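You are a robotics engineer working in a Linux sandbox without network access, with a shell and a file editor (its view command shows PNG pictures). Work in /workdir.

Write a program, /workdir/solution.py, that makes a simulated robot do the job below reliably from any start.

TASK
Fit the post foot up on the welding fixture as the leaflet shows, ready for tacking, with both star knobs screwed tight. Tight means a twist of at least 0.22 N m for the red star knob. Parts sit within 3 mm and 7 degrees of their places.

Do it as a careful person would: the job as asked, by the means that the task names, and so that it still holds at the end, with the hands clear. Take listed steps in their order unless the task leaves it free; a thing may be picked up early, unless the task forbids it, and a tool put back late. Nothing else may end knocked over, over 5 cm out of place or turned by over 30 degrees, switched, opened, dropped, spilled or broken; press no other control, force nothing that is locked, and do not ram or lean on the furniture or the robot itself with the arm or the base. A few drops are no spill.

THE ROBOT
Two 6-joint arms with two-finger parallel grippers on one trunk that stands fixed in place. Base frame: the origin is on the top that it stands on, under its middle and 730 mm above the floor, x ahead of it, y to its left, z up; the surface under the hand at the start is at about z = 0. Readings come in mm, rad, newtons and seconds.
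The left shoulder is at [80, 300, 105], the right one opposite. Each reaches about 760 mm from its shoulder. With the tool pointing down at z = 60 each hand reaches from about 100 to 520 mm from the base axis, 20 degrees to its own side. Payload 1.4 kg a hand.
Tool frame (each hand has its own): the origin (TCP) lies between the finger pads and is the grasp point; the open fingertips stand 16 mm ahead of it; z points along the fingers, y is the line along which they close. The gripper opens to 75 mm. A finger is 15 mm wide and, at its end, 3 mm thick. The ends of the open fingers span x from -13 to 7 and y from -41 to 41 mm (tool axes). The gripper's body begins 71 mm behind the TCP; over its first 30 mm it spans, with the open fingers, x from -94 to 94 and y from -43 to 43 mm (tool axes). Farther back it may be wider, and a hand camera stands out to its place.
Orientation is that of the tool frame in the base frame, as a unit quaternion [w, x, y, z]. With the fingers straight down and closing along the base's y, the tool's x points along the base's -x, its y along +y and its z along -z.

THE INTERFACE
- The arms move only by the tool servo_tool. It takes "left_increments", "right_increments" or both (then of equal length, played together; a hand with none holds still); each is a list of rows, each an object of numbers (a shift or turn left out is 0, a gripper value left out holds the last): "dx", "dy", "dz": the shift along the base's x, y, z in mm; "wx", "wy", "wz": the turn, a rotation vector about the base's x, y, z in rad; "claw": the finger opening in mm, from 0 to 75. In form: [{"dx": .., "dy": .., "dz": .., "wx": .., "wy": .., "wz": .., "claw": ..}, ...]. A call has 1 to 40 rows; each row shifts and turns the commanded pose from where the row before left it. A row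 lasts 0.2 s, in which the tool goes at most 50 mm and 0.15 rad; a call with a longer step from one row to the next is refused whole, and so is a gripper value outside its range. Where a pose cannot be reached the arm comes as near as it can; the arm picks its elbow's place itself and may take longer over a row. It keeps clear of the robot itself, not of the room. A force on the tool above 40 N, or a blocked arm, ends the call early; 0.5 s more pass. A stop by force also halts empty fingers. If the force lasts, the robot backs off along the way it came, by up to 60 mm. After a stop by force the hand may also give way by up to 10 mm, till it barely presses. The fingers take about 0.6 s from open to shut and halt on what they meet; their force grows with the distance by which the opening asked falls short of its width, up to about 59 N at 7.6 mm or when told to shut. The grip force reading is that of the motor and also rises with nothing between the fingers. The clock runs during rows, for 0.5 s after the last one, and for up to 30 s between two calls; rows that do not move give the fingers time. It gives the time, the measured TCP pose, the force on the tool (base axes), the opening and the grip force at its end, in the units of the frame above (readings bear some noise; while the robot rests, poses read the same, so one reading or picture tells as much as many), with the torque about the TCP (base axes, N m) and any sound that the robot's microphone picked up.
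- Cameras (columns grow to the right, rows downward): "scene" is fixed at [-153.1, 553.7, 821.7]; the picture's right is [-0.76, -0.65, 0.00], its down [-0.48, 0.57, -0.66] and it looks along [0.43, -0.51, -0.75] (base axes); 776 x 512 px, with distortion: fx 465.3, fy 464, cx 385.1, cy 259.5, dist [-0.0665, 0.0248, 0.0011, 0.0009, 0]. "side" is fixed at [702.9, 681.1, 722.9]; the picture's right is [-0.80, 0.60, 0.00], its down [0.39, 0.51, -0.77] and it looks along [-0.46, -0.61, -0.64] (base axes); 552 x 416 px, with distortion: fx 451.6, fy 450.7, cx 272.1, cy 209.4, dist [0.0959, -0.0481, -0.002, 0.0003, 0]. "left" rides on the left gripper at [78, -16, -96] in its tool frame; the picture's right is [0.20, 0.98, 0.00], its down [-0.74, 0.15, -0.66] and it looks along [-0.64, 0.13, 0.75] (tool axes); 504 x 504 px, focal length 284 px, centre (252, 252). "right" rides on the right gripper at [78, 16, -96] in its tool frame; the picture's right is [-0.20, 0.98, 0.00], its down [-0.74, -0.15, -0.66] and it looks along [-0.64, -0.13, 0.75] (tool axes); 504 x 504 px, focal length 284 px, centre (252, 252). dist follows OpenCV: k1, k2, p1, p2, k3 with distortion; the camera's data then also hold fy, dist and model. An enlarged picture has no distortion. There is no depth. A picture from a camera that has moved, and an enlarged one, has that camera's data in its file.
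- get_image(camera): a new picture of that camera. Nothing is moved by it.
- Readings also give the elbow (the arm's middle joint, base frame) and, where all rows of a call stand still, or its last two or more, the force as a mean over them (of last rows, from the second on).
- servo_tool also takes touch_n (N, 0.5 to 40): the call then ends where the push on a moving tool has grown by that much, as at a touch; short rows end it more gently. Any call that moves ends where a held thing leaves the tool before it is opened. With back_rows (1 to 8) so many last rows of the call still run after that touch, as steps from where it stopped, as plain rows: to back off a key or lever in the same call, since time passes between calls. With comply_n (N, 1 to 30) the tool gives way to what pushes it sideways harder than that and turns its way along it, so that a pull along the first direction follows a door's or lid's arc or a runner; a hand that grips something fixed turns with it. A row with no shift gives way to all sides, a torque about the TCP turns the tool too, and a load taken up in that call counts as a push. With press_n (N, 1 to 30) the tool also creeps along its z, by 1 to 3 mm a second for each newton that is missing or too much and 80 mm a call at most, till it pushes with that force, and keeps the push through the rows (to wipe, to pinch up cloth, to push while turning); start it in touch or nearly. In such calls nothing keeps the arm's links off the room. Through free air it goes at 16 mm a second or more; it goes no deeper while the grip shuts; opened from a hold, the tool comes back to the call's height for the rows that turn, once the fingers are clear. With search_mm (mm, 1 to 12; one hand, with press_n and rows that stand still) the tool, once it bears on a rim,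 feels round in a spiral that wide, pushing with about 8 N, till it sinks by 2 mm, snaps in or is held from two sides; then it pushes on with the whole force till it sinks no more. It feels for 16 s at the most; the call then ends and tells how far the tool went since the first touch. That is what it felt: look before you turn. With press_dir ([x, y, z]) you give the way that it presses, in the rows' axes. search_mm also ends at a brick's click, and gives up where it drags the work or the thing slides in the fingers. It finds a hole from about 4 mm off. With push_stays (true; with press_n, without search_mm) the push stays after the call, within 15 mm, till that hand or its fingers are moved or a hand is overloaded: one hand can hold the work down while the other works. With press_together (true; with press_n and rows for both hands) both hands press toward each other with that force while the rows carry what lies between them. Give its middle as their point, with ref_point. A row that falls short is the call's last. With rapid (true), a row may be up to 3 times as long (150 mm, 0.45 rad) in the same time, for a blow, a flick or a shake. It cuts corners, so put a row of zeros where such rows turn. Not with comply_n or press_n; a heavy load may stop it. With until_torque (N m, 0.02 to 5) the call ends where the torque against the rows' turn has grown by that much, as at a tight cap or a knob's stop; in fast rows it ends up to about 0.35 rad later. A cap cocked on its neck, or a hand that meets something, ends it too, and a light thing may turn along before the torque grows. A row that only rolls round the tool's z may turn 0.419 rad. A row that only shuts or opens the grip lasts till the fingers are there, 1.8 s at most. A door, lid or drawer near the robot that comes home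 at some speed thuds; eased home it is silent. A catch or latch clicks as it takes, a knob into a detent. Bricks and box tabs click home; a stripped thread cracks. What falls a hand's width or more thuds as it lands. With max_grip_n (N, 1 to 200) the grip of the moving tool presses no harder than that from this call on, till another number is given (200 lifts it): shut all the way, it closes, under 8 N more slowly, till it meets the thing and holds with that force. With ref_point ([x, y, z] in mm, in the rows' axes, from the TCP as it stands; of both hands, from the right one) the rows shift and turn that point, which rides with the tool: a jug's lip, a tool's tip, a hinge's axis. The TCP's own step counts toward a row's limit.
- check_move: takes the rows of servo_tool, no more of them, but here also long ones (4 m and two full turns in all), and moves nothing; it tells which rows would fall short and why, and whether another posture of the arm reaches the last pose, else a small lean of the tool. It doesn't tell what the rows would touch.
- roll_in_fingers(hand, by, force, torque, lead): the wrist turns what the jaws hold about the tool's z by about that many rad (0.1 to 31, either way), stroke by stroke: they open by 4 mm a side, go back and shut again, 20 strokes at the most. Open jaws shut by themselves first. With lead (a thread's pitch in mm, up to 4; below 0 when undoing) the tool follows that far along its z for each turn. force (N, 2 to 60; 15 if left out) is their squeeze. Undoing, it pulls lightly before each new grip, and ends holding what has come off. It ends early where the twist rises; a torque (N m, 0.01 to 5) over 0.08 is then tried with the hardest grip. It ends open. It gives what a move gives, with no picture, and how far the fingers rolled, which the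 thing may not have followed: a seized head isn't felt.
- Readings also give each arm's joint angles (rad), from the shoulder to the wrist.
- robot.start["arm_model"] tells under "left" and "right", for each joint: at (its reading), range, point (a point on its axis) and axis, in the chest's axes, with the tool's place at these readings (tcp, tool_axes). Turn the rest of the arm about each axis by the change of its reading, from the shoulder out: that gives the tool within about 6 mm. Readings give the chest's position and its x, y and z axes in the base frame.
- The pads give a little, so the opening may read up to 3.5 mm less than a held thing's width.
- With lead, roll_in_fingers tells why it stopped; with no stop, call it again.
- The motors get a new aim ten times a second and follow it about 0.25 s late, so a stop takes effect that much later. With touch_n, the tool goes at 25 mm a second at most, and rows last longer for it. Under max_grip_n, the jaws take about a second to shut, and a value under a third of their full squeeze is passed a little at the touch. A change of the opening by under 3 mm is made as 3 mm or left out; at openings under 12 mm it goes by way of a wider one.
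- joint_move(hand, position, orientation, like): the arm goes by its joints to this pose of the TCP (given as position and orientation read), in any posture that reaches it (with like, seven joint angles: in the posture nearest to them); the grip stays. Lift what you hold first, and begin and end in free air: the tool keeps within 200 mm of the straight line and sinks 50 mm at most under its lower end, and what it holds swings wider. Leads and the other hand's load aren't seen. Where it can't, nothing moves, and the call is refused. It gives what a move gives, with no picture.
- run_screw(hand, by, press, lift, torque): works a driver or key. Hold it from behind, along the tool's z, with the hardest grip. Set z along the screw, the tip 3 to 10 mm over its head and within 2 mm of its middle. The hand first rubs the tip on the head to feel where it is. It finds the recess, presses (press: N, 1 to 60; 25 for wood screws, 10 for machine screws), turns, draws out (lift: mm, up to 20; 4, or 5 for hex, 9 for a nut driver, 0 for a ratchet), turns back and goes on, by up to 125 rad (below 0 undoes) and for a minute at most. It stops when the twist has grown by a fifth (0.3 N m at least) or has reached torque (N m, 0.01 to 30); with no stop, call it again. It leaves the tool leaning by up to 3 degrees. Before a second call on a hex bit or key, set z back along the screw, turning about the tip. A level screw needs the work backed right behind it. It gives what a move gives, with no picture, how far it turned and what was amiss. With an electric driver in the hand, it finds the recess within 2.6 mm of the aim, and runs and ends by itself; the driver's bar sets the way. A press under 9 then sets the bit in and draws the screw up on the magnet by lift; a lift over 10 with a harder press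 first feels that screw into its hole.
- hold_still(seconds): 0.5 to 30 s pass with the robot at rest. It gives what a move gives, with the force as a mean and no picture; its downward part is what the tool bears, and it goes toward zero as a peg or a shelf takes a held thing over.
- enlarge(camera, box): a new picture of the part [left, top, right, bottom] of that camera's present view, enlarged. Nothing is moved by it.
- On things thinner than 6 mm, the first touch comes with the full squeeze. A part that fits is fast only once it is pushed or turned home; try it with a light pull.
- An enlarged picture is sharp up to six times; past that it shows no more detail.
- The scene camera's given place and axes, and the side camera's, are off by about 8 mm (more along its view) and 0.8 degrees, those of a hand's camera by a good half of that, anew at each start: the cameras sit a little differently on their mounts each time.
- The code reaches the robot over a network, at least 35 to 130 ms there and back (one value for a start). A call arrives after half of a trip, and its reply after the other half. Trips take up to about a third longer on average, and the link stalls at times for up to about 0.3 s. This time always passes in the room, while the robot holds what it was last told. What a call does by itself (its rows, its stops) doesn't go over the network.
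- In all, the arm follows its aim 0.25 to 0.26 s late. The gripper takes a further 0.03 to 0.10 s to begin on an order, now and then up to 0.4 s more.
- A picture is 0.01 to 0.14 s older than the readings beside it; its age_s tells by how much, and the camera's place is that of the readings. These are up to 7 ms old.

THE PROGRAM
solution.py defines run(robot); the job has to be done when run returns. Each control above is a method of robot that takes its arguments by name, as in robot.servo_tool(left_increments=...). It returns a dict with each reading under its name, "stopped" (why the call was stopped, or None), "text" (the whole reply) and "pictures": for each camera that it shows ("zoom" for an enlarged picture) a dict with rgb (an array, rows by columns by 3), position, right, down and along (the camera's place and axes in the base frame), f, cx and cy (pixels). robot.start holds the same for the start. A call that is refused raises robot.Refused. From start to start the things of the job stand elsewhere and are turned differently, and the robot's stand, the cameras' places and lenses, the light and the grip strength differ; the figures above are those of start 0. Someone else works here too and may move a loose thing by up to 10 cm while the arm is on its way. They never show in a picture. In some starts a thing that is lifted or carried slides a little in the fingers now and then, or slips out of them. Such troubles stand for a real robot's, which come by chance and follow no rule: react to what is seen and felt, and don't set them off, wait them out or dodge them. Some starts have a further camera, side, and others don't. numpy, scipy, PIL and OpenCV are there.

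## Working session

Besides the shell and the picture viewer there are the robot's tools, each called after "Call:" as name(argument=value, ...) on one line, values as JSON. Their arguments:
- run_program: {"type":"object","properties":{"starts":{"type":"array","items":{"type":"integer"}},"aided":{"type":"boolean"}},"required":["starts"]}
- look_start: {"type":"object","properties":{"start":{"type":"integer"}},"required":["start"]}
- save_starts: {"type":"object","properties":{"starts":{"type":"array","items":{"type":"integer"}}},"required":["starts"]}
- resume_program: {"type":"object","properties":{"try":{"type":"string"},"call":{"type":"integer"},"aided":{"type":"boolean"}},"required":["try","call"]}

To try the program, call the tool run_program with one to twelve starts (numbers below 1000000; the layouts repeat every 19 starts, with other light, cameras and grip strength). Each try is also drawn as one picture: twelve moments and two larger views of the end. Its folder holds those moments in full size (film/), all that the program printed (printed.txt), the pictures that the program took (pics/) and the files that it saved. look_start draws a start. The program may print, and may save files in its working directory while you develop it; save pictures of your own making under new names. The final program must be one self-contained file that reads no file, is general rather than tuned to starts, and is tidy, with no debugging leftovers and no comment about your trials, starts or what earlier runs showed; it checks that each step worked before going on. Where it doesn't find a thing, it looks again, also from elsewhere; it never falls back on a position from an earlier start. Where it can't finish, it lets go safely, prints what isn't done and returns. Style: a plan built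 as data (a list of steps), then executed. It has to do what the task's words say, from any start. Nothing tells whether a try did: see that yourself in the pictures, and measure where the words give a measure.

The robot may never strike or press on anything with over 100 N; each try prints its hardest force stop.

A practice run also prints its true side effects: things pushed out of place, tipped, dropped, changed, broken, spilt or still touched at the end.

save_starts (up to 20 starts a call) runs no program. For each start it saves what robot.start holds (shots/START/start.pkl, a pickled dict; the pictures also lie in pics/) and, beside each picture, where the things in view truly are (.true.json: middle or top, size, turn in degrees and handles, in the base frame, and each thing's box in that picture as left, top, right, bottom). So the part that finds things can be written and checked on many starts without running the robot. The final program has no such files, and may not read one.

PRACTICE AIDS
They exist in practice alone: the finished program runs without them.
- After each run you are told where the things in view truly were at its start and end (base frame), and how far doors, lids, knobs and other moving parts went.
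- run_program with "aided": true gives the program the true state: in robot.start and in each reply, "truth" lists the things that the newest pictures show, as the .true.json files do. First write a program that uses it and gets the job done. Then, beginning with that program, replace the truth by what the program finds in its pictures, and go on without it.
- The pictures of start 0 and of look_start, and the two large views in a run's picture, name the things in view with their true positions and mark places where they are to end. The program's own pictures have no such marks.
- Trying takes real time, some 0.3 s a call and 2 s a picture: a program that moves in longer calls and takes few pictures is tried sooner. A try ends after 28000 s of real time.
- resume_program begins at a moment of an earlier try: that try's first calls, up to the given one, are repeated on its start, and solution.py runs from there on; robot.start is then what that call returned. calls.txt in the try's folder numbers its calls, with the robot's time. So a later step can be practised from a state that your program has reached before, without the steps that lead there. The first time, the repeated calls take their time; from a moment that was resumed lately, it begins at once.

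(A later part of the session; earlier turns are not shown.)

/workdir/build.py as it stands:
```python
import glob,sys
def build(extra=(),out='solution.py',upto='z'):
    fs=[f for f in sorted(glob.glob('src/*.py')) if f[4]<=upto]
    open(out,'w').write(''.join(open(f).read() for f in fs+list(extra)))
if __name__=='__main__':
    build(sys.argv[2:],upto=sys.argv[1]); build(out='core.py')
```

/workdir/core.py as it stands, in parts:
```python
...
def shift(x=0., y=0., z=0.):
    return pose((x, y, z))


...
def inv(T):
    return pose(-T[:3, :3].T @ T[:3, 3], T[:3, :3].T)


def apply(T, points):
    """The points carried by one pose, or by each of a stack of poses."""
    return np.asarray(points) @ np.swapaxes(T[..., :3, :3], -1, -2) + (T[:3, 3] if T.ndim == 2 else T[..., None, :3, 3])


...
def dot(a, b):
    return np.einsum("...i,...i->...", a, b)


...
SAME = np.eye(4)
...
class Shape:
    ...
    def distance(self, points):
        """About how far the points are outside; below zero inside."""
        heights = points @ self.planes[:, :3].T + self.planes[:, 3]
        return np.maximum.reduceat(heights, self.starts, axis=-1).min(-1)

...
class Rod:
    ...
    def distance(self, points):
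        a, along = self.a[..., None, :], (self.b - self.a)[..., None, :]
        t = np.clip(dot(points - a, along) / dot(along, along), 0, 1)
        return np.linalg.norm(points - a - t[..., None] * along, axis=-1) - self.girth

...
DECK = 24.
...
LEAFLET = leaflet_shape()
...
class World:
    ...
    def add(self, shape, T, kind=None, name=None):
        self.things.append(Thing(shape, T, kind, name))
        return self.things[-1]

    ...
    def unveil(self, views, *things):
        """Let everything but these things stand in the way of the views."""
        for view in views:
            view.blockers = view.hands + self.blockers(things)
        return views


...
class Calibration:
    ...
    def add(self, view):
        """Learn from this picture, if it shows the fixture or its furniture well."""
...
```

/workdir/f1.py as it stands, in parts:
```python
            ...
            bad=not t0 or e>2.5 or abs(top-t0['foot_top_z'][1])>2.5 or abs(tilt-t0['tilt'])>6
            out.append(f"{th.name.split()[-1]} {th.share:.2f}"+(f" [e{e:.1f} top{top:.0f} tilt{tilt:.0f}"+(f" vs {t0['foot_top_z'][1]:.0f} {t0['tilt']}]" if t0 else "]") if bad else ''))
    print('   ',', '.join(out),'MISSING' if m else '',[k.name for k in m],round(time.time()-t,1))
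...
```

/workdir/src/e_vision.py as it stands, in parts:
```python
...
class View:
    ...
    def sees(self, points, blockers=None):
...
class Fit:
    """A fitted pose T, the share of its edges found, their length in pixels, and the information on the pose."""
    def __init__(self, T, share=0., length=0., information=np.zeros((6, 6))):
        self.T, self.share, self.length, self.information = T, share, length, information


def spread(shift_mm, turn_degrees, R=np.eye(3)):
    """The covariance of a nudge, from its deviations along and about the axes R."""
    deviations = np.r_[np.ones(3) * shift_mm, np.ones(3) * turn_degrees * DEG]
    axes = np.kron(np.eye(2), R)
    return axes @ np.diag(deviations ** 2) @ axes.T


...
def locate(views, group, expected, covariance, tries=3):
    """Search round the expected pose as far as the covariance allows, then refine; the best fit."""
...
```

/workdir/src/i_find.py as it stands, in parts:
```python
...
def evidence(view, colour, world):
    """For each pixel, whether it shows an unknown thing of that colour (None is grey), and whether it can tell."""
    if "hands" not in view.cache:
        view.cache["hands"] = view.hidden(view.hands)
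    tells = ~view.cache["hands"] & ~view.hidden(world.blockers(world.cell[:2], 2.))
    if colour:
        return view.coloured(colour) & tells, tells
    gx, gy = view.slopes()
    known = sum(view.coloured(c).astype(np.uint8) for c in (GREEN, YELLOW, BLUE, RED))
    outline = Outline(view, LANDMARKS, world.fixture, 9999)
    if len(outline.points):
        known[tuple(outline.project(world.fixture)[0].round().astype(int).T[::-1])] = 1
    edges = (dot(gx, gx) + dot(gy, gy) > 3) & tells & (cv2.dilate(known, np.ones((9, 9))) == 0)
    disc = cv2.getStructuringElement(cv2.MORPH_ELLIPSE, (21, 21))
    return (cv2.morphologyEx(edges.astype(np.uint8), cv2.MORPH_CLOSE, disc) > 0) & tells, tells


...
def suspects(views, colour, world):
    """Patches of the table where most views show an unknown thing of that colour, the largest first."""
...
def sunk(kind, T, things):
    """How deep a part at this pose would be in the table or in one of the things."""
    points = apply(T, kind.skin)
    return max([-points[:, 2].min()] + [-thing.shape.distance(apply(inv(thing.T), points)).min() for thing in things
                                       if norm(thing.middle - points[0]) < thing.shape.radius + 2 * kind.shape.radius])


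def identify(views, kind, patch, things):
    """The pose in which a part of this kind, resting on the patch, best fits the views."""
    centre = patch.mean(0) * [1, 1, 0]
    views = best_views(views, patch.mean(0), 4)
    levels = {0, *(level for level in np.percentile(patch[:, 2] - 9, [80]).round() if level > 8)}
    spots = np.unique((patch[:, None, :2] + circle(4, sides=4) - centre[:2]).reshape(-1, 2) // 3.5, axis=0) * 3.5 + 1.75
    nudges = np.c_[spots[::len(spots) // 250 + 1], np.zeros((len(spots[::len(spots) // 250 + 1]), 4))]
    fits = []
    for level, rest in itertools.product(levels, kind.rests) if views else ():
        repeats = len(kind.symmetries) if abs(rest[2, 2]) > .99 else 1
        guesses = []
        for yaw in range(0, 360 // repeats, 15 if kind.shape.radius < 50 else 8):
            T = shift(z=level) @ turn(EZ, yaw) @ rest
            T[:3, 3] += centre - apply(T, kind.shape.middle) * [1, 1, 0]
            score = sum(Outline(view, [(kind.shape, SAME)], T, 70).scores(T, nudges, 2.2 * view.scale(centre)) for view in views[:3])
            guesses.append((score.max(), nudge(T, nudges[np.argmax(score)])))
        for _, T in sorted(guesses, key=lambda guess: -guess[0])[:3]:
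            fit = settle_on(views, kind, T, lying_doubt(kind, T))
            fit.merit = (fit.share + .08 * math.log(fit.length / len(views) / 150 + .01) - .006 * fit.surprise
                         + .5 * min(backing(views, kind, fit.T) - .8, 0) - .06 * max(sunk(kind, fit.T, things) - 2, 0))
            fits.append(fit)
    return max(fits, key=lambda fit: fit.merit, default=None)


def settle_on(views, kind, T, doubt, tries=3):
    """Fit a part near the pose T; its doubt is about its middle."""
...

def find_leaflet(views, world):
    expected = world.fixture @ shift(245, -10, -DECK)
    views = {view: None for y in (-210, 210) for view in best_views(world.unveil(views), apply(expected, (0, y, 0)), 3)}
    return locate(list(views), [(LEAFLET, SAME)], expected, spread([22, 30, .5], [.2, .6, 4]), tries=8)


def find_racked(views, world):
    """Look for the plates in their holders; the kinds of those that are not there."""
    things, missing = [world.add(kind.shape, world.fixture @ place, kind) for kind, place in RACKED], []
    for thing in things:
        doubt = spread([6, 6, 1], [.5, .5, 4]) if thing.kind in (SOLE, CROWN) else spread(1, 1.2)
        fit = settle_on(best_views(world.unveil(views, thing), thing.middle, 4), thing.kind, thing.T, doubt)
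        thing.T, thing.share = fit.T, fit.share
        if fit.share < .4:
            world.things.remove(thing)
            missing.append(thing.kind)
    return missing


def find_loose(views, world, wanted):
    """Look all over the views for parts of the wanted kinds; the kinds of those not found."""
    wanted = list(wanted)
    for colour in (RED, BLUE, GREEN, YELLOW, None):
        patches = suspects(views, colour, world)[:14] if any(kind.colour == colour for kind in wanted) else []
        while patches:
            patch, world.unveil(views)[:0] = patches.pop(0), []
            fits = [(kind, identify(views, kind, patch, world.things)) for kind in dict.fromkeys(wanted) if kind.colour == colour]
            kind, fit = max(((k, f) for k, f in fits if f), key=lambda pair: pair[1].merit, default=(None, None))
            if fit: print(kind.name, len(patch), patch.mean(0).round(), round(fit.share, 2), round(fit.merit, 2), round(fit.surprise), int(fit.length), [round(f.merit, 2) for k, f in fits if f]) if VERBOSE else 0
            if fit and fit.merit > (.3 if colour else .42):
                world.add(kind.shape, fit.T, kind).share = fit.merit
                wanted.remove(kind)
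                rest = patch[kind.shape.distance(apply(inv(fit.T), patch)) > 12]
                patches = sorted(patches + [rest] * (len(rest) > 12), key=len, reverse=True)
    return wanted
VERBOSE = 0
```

View /workdir/v/a.png

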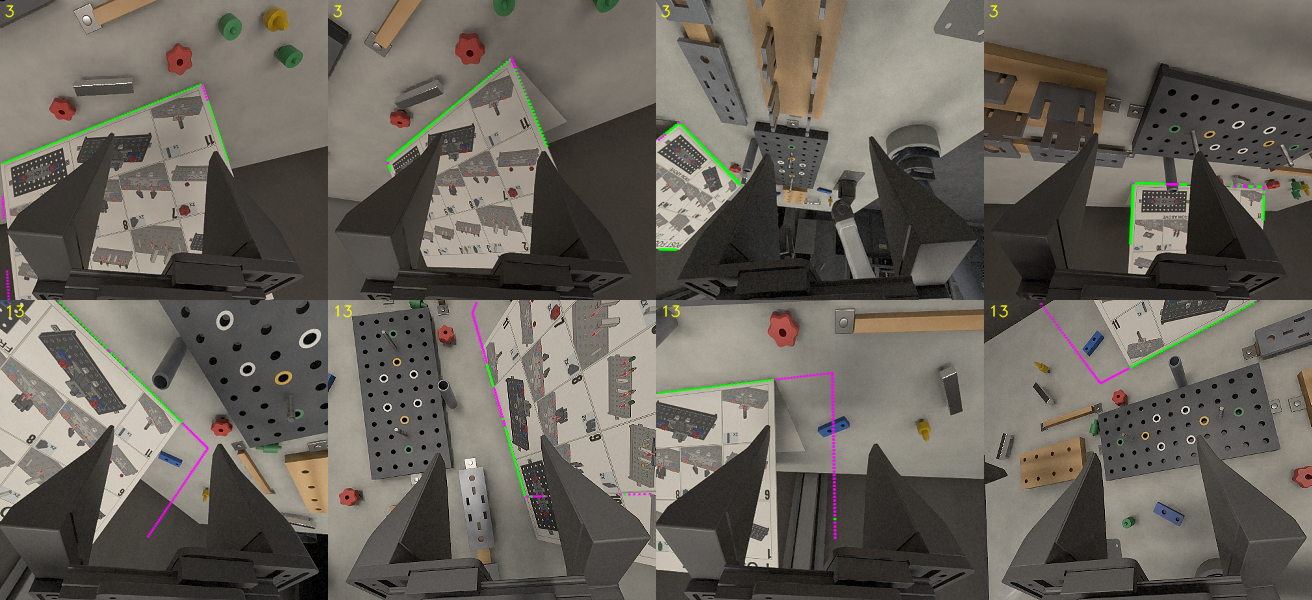

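```bash
cd /workdir; export OMP_NUM_THREADS=1 OPENBLAS_NUM_THREADS=1; python3 - <<'E'
s=open('src/i_find.py').read()
a=s.index("def find_leaflet"); b=s.index("def find_racked")
s=s[:a]+'''def find_leaflet(views, world):
    foot = apply(world.fixture, [(240, y, 20 - DECK) for y in range(-330, 331, 30)])
    views = sorted(world.unveil(views), key=lambda view: -view.sees(foot).sum())[:7]
    fits = [locate(views, [(LEAFLET, SAME)], world.fixture @ shift(240, y, -DECK), spread([25, 18, .5], [.2, .6, 4.5]))
            for y in range(-160, 161, 40)]
    return max(fits, key=lambda fit: fit.share * fit.length ** .3)


'''+s[b:]
s=s.replace("    edges = (dot(gx, gx) + dot(gy, gy) > 3) & tells","    energy = dot(gx, gx) + dot(gy, gy)\n    edges = (energy > np.maximum(3, 1.5 * cv2.GaussianBlur(energy, (0, 0), 2))) & tells")
a=s.index("def find_loose")
s=s[:a]+'''def find_loose(views, world, wanted):
    """Look all over the views for parts of the wanted kinds; the kinds of those not found."""
    wanted = list(wanted)

    def accept(kind, fit):
        world.add(kind.shape, fit.T, kind).merit = fit.merit
        wanted.remove(kind)

    for colour in dict.fromkeys(kind.colour for kind in sorted(wanted, key=lambda kind: not kind.colour)):
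        patches, doubtful = suspects(views, colour, world)[:16], []
        while patches and any(kind.colour == colour for kind in wanted):
            patch = patches.pop(0)
            fits = [(kind, identify(world.unveil(views), kind, patch, world.things)) for kind in dict.fromkeys(wanted) if kind.colour == colour]
            kind, fit = max(fits, key=lambda pair: pair[1].merit)
            if VERBOSE: print(kind.name, len(patch), patch.mean(0).round(), round(fit.share, 2), round(fit.merit, 2), fit.T[:3,2].round(1), fit.T[:3,3].round(), [round(float(f.merit), 2) for k, f in fits if f])
            if fit.merit > (.3 if colour else .6):
                accept(kind, fit)
            else:
                doubtful += fits
            rest = patch[kind.shape.distance(apply(inv(fit.T), patch)) > 12]
            if fit.merit > .4 and 20 < len(rest) < len(patch):
                patches = sorted(patches + [rest], key=len, reverse=True)
        for kind, fit in sorted(doubtful, key=lambda pair: -pair[1].merit):
            if kind in wanted and fit.merit > .3 and sunk(kind, fit.T, [thing for thing in world.things if thing.kind]) < 4:
                accept(kind, fit)
    return wanted
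VERBOSE = 0
'''
s=s.replace("default=None)\n\n\ndef settle_on","default=Fit(SAME))\n\n\ndef settle_on").replace("thing.T, thing.share = fit.T, fit.share","thing.T, thing.merit = fit.T, fit.share")
open('src/i_find.py','w').write(s)
s=open('src/e_vision.py').read()
s=s.replace("        self.T, self.share, self.length, self.information = T, share, length, information\n","        self.T, self.share, self.length, self.information, self.merit = T, share, length, information, share\n")
open('src/e_vision.py','w').write(s)
E
sed -i 's/t\.share/t.merit/; s/th\.share/th.merit/' f1.py; python3 build.py z; (python3 f1.py "[0,3,5,7,8,9]" > v/1.txt & python3 f1.py "[10,11,13,15,16,17]" > v/2.txt; wait); cat v/1.txt v/2.txt | sed 's/\[0\.[0-9]*, 0.*\] //; s/\[e-1.0[^]]*\]//g; s/knob.*pin [0-9.]*//'
```

```text
0 leaflet 0.82 [214.18 -29.5  -20.3   -0.46   1.01   2.74] 2.5
    , bar 0.60 [e0.7 top30 tilt7 vs 27 0], bar 0.65, pipe 0.56  [] 25.0
3 leaflet 0.83 [240.13  84.24 -22.18   0.04   0.55   3.96] 2.5
    , bar 0.63, bar 0.61, pipe 0.63  [] 22.6
5 leaflet 0.78 [255.61 -34.3  -24.36   0.14   0.93   0.17] 2.2
    , bar 0.64 [e0.8 top29 tilt6 vs 27 0], pipe 0.69, bar 0.47 [e0.5 top30 tilt6 vs 27 0]  [] 31.8
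7 leaflet 0.8 [249.07  36.07 -21.61   0.41   1.92   4.4 ] 2.3
    , bar 0.66, bar 0.69, pipe 0.65  [] 20.2
8 leaflet 0.84 [259.12  31.53 -22.11   0.39   0.8   -2.78] 2.1
    , bar 0.70 [e0.7 top29 tilt7 vs 27 0], bar 0.68, pipe 0.68  [] 18.8
9 leaflet 0.71 [274.52  11.44 -23.88   0.12   1.12  -0.98] 1.8
    , bar 0.75, pipe 0.75, bar 0.39  [] 29.2
10 leaflet 0.81 [251.95  -9.9  -20.03   0.26   1.17   1.98] 2.4
    , pipe 0.72 [e334.8 top21 tilt90 vs 85 0], bar 0.56, bar 0.39  [] 35.7
11 leaflet 0.76 [259.68  -3.41 -21.28  -0.22   0.91   0.72] 2.2
    , pipe 0.86, bar 0.58, bar 0.43  [] 35.4
13 leaflet 0.78 [ 204.96 -130.61  -22.54    0.31    2.81    8.34] 2.5
    , bar 0.65, bar 0.67, pipe 0.69  [] 20.2
15 leaflet 0.78 [243.58 -44.8  -21.57  -0.3   -0.01  -7.74] 2.4
    , bar 0.63, pipe 0.68, bar 0.53 [e460.9 top28 tilt3 vs 32 4]  [] 37.9
16 leaflet 0.72 [255.03 -29.58 -21.6    0.2    1.35   4.36] 1.6
    , bar 0.64, bar 0.50, pipe 0.48  [] 34.4
17 leaflet 0.77 [242.95  20.94 -24.03   0.77   1.23   0.71] 2.0
    , pipe 0.59, bar 0.57, bar 0.53  [] 39.8
```

```bash
cd /workdir && ls -la . src && wc -l src/*
```

```text
.:
total 348
drwxr-xr-x  8 agent agent  4096 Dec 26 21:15 .
drwxr-xr-x 22 root  root   4096 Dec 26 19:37 ..
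-rw-r--r--  1 agent agent   747 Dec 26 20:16 an1.py
-rw-r--r--  1 agent agent   289 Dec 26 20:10 build.py
-rw-r--r--  1 agent agent 69944 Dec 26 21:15 core.py
-rw-r--r--  1 agent agent  2821 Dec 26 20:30 dbg.py
-rw-r--r--  1 agent agent  1342 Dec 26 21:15 f1.py
-rw-r--r--  1 agent agent   635 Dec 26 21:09 f2.py
-rw-r--r--  1 agent agent   963 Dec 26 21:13 f3.py
-rw-r--r--  1 agent agent   366 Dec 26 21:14 f4.py
-rw-r--r--  1 agent agent  2001 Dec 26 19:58 fitk0.py
-rw-r--r--  1 agent agent  1886 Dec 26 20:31 k1.py
-rw-r--r--  1 agent agent  2731 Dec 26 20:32 k2.py
-rw-r--r--  1 agent agent   569 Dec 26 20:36 k3.py
-rw-r--r--  1 agent agent  1170 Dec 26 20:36 k4.py
-rw-r--r--  1 agent agent  1849 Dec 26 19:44 kin.py
-rw-r--r--  1 agent agent  1240 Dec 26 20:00 kin1.py
-rw-r--r--  1 agent agent  1375 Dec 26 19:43 lib0.py
-rw-r--r--  1 agent agent   475 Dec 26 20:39 log0.py
-rw-r--r--  1 agent agent  1232 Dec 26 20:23 m1.py
-rw-r--r--  1 agent agent  1277 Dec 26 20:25 m2.py
-rw-r--r--  1 agent agent   512 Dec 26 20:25 m3.py
-rw-r--r--  1 agent agent  4969 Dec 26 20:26 m4.py
-rw-r--r--  1 agent agent  1839 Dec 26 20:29 m5.py
-rw-r--r--  1 agent agent  1493 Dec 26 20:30 m6.py
-rw-r--r--  1 agent agent  3157 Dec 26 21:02 m7.py
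-rw-r--r--  1 agent agent   571 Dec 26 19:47 mos.py
-rw-r--r--  1 agent agent  2070 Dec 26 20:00 mv0.py
-rw-r--r--  1 agent agent   601 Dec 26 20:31 o1.py
-rw-r--r--  1 agent agent  1189 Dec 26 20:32 o2.py
-rw-r--r--  1 agent agent   874 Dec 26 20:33 o3.py
-rw-r--r--  1 agent agent  1232 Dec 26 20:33 o4.py
-rw-r--r--  1 agent agent  1275 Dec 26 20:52 o5.py
-rw-r--r--  1 agent agent   931 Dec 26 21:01 o6.py
drwxr-xr-x  2 agent agent  4096 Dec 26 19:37 pics
-rw-r--r--  1 agent agent  3834 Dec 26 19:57 pnp0.py
-rw-r--r--  1 agent agent  2678 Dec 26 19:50 poses1.py
drwxr-xr-x 29 agent agent  4096 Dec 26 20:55 runs
-rw-r--r--  1 agent agent   881 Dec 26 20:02 sh.py
drwxr-xr-x 21 agent agent  4096 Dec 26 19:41 shots
-rw-r--r--  1 agent agent 69944 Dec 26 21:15 solution.py
drwxr-xr-x  2 agent agent  4096 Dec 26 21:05 src
drwxr-xr-x  3 agent agent  4096 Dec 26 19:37 start0
-rw-r--r--  1 agent agent  1756 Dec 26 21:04 sv.py
-rw-r--r--  1 agent agent   785 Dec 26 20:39 t1.py
-rw-r--r--  1 agent agent   396 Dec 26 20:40 t2.py
-rw-r--r--  1 agent agent   717 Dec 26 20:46 t3.py
drwxr-xr-x  2 agent agent  4096 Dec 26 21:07 v
-rw-r--r--  1 agent agent  1749 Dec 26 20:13 x1.py
-rw-r--r--  1 agent agent  1979 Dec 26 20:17 x2.py
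-rw-r--r--  1 agent agent  2199 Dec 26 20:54 x3.py

src:
total 92
drwxr-xr-x 2 agent agent  4096 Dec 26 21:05 .
drwxr-xr-x 8 agent agent  4096 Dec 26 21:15 ..
-rw-r--r-- 1 agent agent  2884 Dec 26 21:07 a_math.py
-rw-r--r-- 1 agent agent  2541 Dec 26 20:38 b_kin.py
-rw-r--r-- 1 agent agent  7704 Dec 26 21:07 c_shape.py
-rw-r--r-- 1 agent agent  8835 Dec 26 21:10 d_parts.py
-rw-r--r-- 1 agent agent 13266 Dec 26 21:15 e_vision.py
-rw-r--r-- 1 agent agent  4036 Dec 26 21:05 f_world.py
-rw-r--r-- 1 agent agent 10420 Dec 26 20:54 g_arm.py
-rw-r--r-- 1 agent agent 10998 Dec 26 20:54 h_survey.py
-rw-r--r-- 1 agent agent  9260 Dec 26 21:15 i_find.py
  112 src/a_math.py
   57 src/b_kin.py
  148 src/c_shape.py
  181 src/d_parts.py
  249 src/e_vision.py
   98 src/f_world.py
  201 src/g_arm.py
  207 src/h_survey.py
  172 src/i_find.py
 1425 total
```

```bash
cd /workdir && cat src/a_math.py src/b_kin.py src/c_shape.py
```

```text
"""Fits the post foot up on the welding fixture with two arms, guided by the cameras."""
import functools
import itertools
import math

import cv2
import numpy as np
from scipy.spatial import ConvexHull

cv2.setNumThreads(1)

# ---------------------------------------------------------------- poses (mm, rad; 4 x 4 matrices)

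EX, EY, EZ = np.eye(3)
DEG = math.pi / 180
SPIN = np.array([np.cross(np.eye(3), axis) for axis in np.eye(3)])


def unit(v):
    v = np.asarray(v, float)
    return v / np.maximum(np.linalg.norm(v, axis=-1, keepdims=True), 1e-12)


def norm(v):
    return float(np.linalg.norm(v))


def rot(vector):
    return cv2.Rodrigues(np.asarray(vector, float).reshape(3, 1))[0]


def rotvec(R):
    axis = np.array([R[2, 1] - R[1, 2], R[0, 2] - R[2, 0], R[1, 0] - R[0, 1]]) / 2
    sine, cosine = norm(axis), (np.trace(R) - 1) / 2
    if sine < 1e-6:
        return axis if cosine > 0 else cv2.Rodrigues(np.ascontiguousarray(R))[0].ravel()
    return axis / sine * math.atan2(sine, cosine)


def pose(p=(0, 0, 0), R=None):
    T = np.eye(4)
    T[:3, 3] = p
    if R is not None:
        T[:3, :3] = R
    return T


def shift(x=0., y=0., z=0.):
    return pose((x, y, z))


def turn(axis, degrees):
    return pose(R=rot(np.asarray(axis, float) * degrees * DEG))


def inv(T):
    return pose(-T[:3, :3].T @ T[:3, 3], T[:3, :3].T)


def apply(T, points):
    """The points carried by one pose, or by each of a stack of poses."""
    return np.asarray(points) @ np.swapaxes(T[..., :3, :3], -1, -2) + (T[:3, 3] if T.ndim == 2 else T[..., None, :3, 3])


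def nudge(T, d):
    """T shifted by d[:3] and turned by d[3:] about its own origin, in the outer frame's axes."""
    return pose(T[:3, 3] + d[:3], rot(d[3:]) @ T[:3, :3])


def gap(A, B):
    """The nudge that takes pose A to pose B."""
    return np.r_[B[:3, 3] - A[:3, 3], rotvec(B[:3, :3] @ A[:3, :3].T)]


def align(a, b):
    """The least rotation that takes direction a to direction b."""
    axis = np.cross(a, b)
    if norm(axis) < 1e-9 and np.dot(a, b) < 0:
        return rot(unit(np.cross(a, EX if abs(a[0]) < .9 else EY)) * math.pi)
    return rot(unit(axis) * math.atan2(norm(axis), np.dot(a, b)))


def orthonormal(M):
    u, _, vt = np.linalg.svd(M)
    return u @ vt


def from_quaternion(q):
    v = np.asarray(q[1:], float)
    return rot(unit(v) * 2 * math.atan2(norm(v), q[0]))


def cross(a, b):
    a, b = np.asarray(a), np.asarray(b)
    return np.stack([a[..., 1] * b[..., 2] - a[..., 2] * b[..., 1], a[..., 2] * b[..., 0] - a[..., 0] * b[..., 2],
                     a[..., 0] * b[..., 1] - a[..., 1] * b[..., 0]], -1)


def dot(a, b):
    return np.einsum("...i,...i->...", a, b)


def wrap(angle):
    return (angle + math.pi) % (2 * math.pi) - math.pi


def yaws(count):
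    return np.array([turn(EZ, 360 * i / count) for i in range(count)])


SAME = np.eye(4)
DOWN = turn(EY, 180)


# ---------------------------------------------------------------- arm kinematics

SIDE = {"left": 1, "right": -1}
LINKS = np.array([[0, 0, 0], [20.4, 0, 105], [0, 0, 264], [-60, 0, 244.6], [0, 0, 74], [0, 0, 0], [44, 0, 166.2]])
AXES = np.array([EZ, EY, EY, EY, EX, EZ])
SPINS = [np.cross(np.eye(3), axis) for axis in AXES]
LOW = np.array([-2.55, -1.536, .42, -1.536, -1.536, -2.059])
HIGH = np.array([2.55, 2.059, 3.054, 1.536, 1.536, 2.059])


def shoulder(hand):
    return np.array([60., 300. * SIDE[hand], 0.])


def chain(hand, q):
    """Tool pose, and a point on each joint's axis with that axis; for one set of angles or a stack of them."""
    p, R = shoulder(hand) + np.zeros(q.shape[:-1] + (3,)), np.eye(3)
    sines, cosines = np.sin(q)[..., None, None], np.cos(q)[..., None, None]
    points, axes = [], []
    for j, K in enumerate(SPINS):
        p = p + R @ LINKS[j]
        R = R @ (np.eye(3) + sines[..., j, :, :] * K + (1 - cosines[..., j, :, :]) * (K @ K))
        points.append(p)
        axes.append(R @ AXES[j])
    T = np.zeros(q.shape[:-1] + (4, 4))
    T[..., :3, :3], T[..., :3, 3], T[..., 3, 3] = R, p + R @ LINKS[6], 1
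    return T, np.stack(points, -2), np.stack(axes, -2)


def forward(hand, q):
    return chain(hand, q)[0]


def joints(hand, T):
    """Joint angles for one tool pose or a stack of them; not a number where it is too far away."""
    R = T[..., :3, :3]
    w = T[..., :3, 3] - R @ LINKS[6] - shoulder(hand)
    yaw = np.arctan2(w[..., 1], w[..., 0])
    c, s = np.cos(yaw)[..., None], np.sin(yaw)[..., None]
    out, across = c * R[..., 0, :] + s * R[..., 1, :], c * R[..., 1, :] - s * R[..., 0, :]
    pitch = (np.arctan2(out[..., 2], R[..., 2, 2]) + 1) % (2 * math.pi) - 1
    r = np.hypot(w[..., 0], w[..., 1]) - LINKS[1, 0] - LINKS[4, 2] * np.sin(pitch)
    z = w[..., 2] - LINKS[1, 2] - LINKS[4, 2] * np.cos(pitch)
    upper, fore = LINKS[2, 2], norm(LINKS[3])
    with np.errstate(invalid="ignore"):
        bend = np.arccos((r * r + z * z - upper ** 2 - fore ** 2) / (2 * upper * fore))
    lift = np.arctan2(r, z) - np.arctan2(fore * np.sin(bend), upper + fore * np.cos(bend))
    elbow = bend - math.atan2(LINKS[3, 0], LINKS[3, 2])
    return np.stack([yaw, lift, elbow, pitch - lift - elbow, -np.arcsin(np.clip(across[..., 2], -1, 1)),
                     np.arctan2(across[..., 0], across[..., 1])], -1)


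def slack(q):
    """How far the joints are from their nearest stop; below zero out of reach."""
    return np.nan_to_num(np.minimum(q - LOW, HIGH - q), nan=-1.).min(-1)


# ---------------------------------------------------------------- solid models

def rectangle(width, depth, x=0., y=0.):
    return np.array([[-1, -1], [1, -1], [1, 1], [-1, 1]]) * [width / 2, depth / 2] + [x, y]


def circle(radius, x=0., y=0., sides=24):
    a = (np.arange(sides) + .5) * 2 * math.pi / sides
    return np.c_[x + radius * np.cos(a), y + radius * np.sin(a)]


def mirrored(half):
    """An anticlockwise outline from its right half, listed from the bottom up."""
    half = np.array(half, float)
    return np.r_[half, half[::-1] * [-1, 1]]


class Shape:
    """A rigid thing: points along its edges to match with pictures, convex pieces for hiding and collision."""

    def __init__(self, spacing=1.5):
        self.spacing, self.lines, self.cones, self.pieces = spacing, [], [], []

    def line(self, a, b, face_a, face_b):
        count = max(1, int(norm(b - a) / self.spacing + .37))
        points = a + np.outer((np.arange(count) + .5) / count, b - a)
        self.lines.append(np.c_[points, np.tile(np.r_[(b - a) / count, face_a, face_b], (count, 1))])

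    def rim(self, outline, z, up, frame=SAME, hole=False):
        points, R = apply(frame, np.c_[outline, np.full(len(outline), z)]), frame[:3, :3]
        for a, b in zip(points, np.roll(points, -1, 0)):
            self.line(a, b, R[:, 2] * up, unit(cross(b - a, R[:, 2])) * (-1 if hole else 1))

    def piece(self, outline, z0, z1, frame=SAME):
        self.pieces.append(apply(frame, [(x, y, z) for x, y in outline for z in (z0, z1)]))

    def prism(self, outline, z0, z1, holes=(), pieces=None, frame=SAME):
        for z, up in ((z0, -1), (z1, 1)):
            self.rim(outline, z, up, frame)
            for hole in holes:
                self.rim(hole, z, up, frame, hole=True)
        sides = unit(np.roll(outline, -1, 0) - outline)
        outward = np.c_[sides[:, 1], -sides[:, 0], np.zeros(len(sides))] @ frame[:3, :3].T
        for i, (x, y) in enumerate(outline):
            if sides[i - 1, 0] * sides[i, 1] - sides[i - 1, 1] * sides[i, 0] > .45:
                self.line(*apply(frame, [(x, y, z0), (x, y, z1)]), outward[i - 1], outward[i])
        for part in [outline] if pieces is None else pieces:
            self.piece(part, z0, z1, frame)
        return self

    def lathe(self, profile, x=0., y=0.):
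        """A convex turned piece; its profile is (radius, z) from the bottom up."""
        profile = np.array(profile, float)
        steps = np.diff(np.r_[[[0, profile[0, 1]]], profile, [[0, profile[-1, 1]]]], axis=0)
        faces = unit(np.c_[steps[:, 1], -steps[:, 0]])
        for (r, z), below, above in zip(profile, faces, faces[1:]):
            count = max(8, int(2 * math.pi * r / self.spacing + .37))
            out = np.c_[circle(1, sides=count), np.zeros(count)]
            self.lines.append(np.c_[out * r + [x, y, z], cross(EZ, out) * 2 * math.pi * r / count,
                                    out * below[0] + EZ * below[1], out * above[0] + EZ * above[1]])
        self.cones += [(x, y, *a, *b) for a, b in zip(profile, profile[1:])]
        self.pieces.append(np.array([(u, v, z) for r, z in profile for u, v in circle(r, x, y, 12)]))
        return self

    def loft(self, sections):
        """A piece through a row of cross sections, each a loop of corners; the first is its free end."""
        sections = np.array(sections, float)
        for i, (a, b) in enumerate(zip(sections, sections[1:])):
            faces = unit(cross(np.roll(b, -1, 0) - a, b - np.roll(a, -1, 0)))
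            faces *= np.sign(dot(faces, a + np.roll(a, -1, 0) - 2 * a.mean(0)))[:, None]
            for k in range(len(a)):
                self.line(a[k], b[k], faces[k - 1], faces[k])
                if i == 0:
                    self.line(a[k - 1], a[k], faces[k - 1], EZ * np.sign(a[0, 2] - b[0, 2]))
            self.pieces.append(np.r_[a, b])
        return self

    def finish(self):
        self.samples = np.concatenate(self.lines) if self.lines else np.zeros((0, 12))
        hulls = [np.unique(ConvexHull(p).equations.round(4), axis=0) for p in self.pieces]
        self.planes = np.concatenate(hulls)
        self.starts = np.cumsum([0] + [len(h) for h in hulls[:-1]])
        self.corners = np.concatenate(self.pieces)
        self.low, self.high = self.corners.min(0), self.corners.max(0)
        self.middle = (self.low + self.high) / 2
        self.radius = np.linalg.norm(self.corners - self.middle, axis=1).max()
        return self

    def edges(self, eye):
        """Edge points facing the eye: place, step along the edge, outward direction, and whether on the outline."""
        P, step, a, b = np.split(self.samples, 4, axis=1)
        sight = unit(eye - P)
        fa, fb = dot(a, sight), dot(b, sight)
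        seen = np.maximum(fa, fb) > .03
        rows = [np.c_[P, step, unit(a + b), np.minimum(fa, fb) < .03][seen]]
        for x, y, r0, z0, r1, z1 in self.cones:
            toward, slope = eye[:2] - [x, y], (r1 - r0) / (z1 - z0)
            cosine = (r0 + slope * (eye[2] - z0)) / max(norm(toward), 1e-6)
            if abs(cosine) < 1:
                count = max(1, int((z1 - z0) / self.spacing + .37))
                for angle in math.atan2(toward[1], toward[0]) + math.acos(cosine) * np.array([1, -1]):
                    out = np.array([math.cos(angle), math.sin(angle), 0])
                    along = (out * (r1 - r0) + EZ * (z1 - z0)) / count
                    points = out * r0 + [x, y, z0] + np.outer(np.arange(count) + .5, along)
                    rows.append(np.c_[points, np.tile(np.r_[along, unit(out - EZ * slope), 1], (count, 1))])
        return np.concatenate(rows)

    def distance(self, points):
        """About how far the points are outside; below zero inside."""
        heights = points @ self.planes[:, :3].T + self.planes[:, 3]
        return np.maximum.reduceat(heights, self.starts, axis=-1).min(-1)

    def hides(self, points, eye, margin=0.):
        """Which points the eye cannot see for this shape, grown by the margin."""
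        ray = points - eye
        t = np.clip(ray @ (self.middle - eye) / dot(ray, ray), 0, 1)
        near = np.linalg.norm(eye + ray * t[:, None] - self.middle, axis=1) < self.radius + 2 * margin + 1
        hidden = np.zeros(len(points), bool)
        if near.any():
            start = (points[near] @ self.planes[:, :3].T + self.planes[:, 3] - margin).astype(np.float32)
            end = (self.planes[:, :3] @ eye + self.planes[:, 3] - margin).astype(np.float32)
            t = start / (start - end + 1e-9)
            enter = np.where(start > 0, np.where(end > 0, 2, t), 0)
            leave = np.where((end > 0) & (start <= 0), t, 1)
            hidden[near] = (np.maximum.reduceat(enter, self.starts, axis=1)
                            < np.minimum.reduceat(leave, self.starts, axis=1)).any(1)
        return hidden


class Rod:
    """A link of an arm, as a round-ended rod between two points."""

    def __init__(self, a, b, girth):
        self.a, self.b, self.girth = a, b, girth
        self.middle, self.radius = (a + b) / 2, np.linalg.norm(b - a, axis=-1) / 2 + girth

    def distance(self, points):
        a, along = self.a[..., None, :], (self.b - self.a)[..., None, :]
        t = np.clip(dot(points - a, along) / dot(along, along), 0, 1)
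        return np.linalg.norm(points - a - t[..., None] * along, axis=-1) - self.girth

    def hides(self, points, eye, margin=0.):
        ray, centres = points - eye, np.linspace(self.a, self.b, 8) - eye
        squared, along = dot(ray, ray)[:, None], ray @ centres.T
        t = np.clip(along / squared, 0, 1)
        return (t * t * squared - 2 * t * along + dot(centres, centres) < (self.girth + margin) ** 2).any(1)
```

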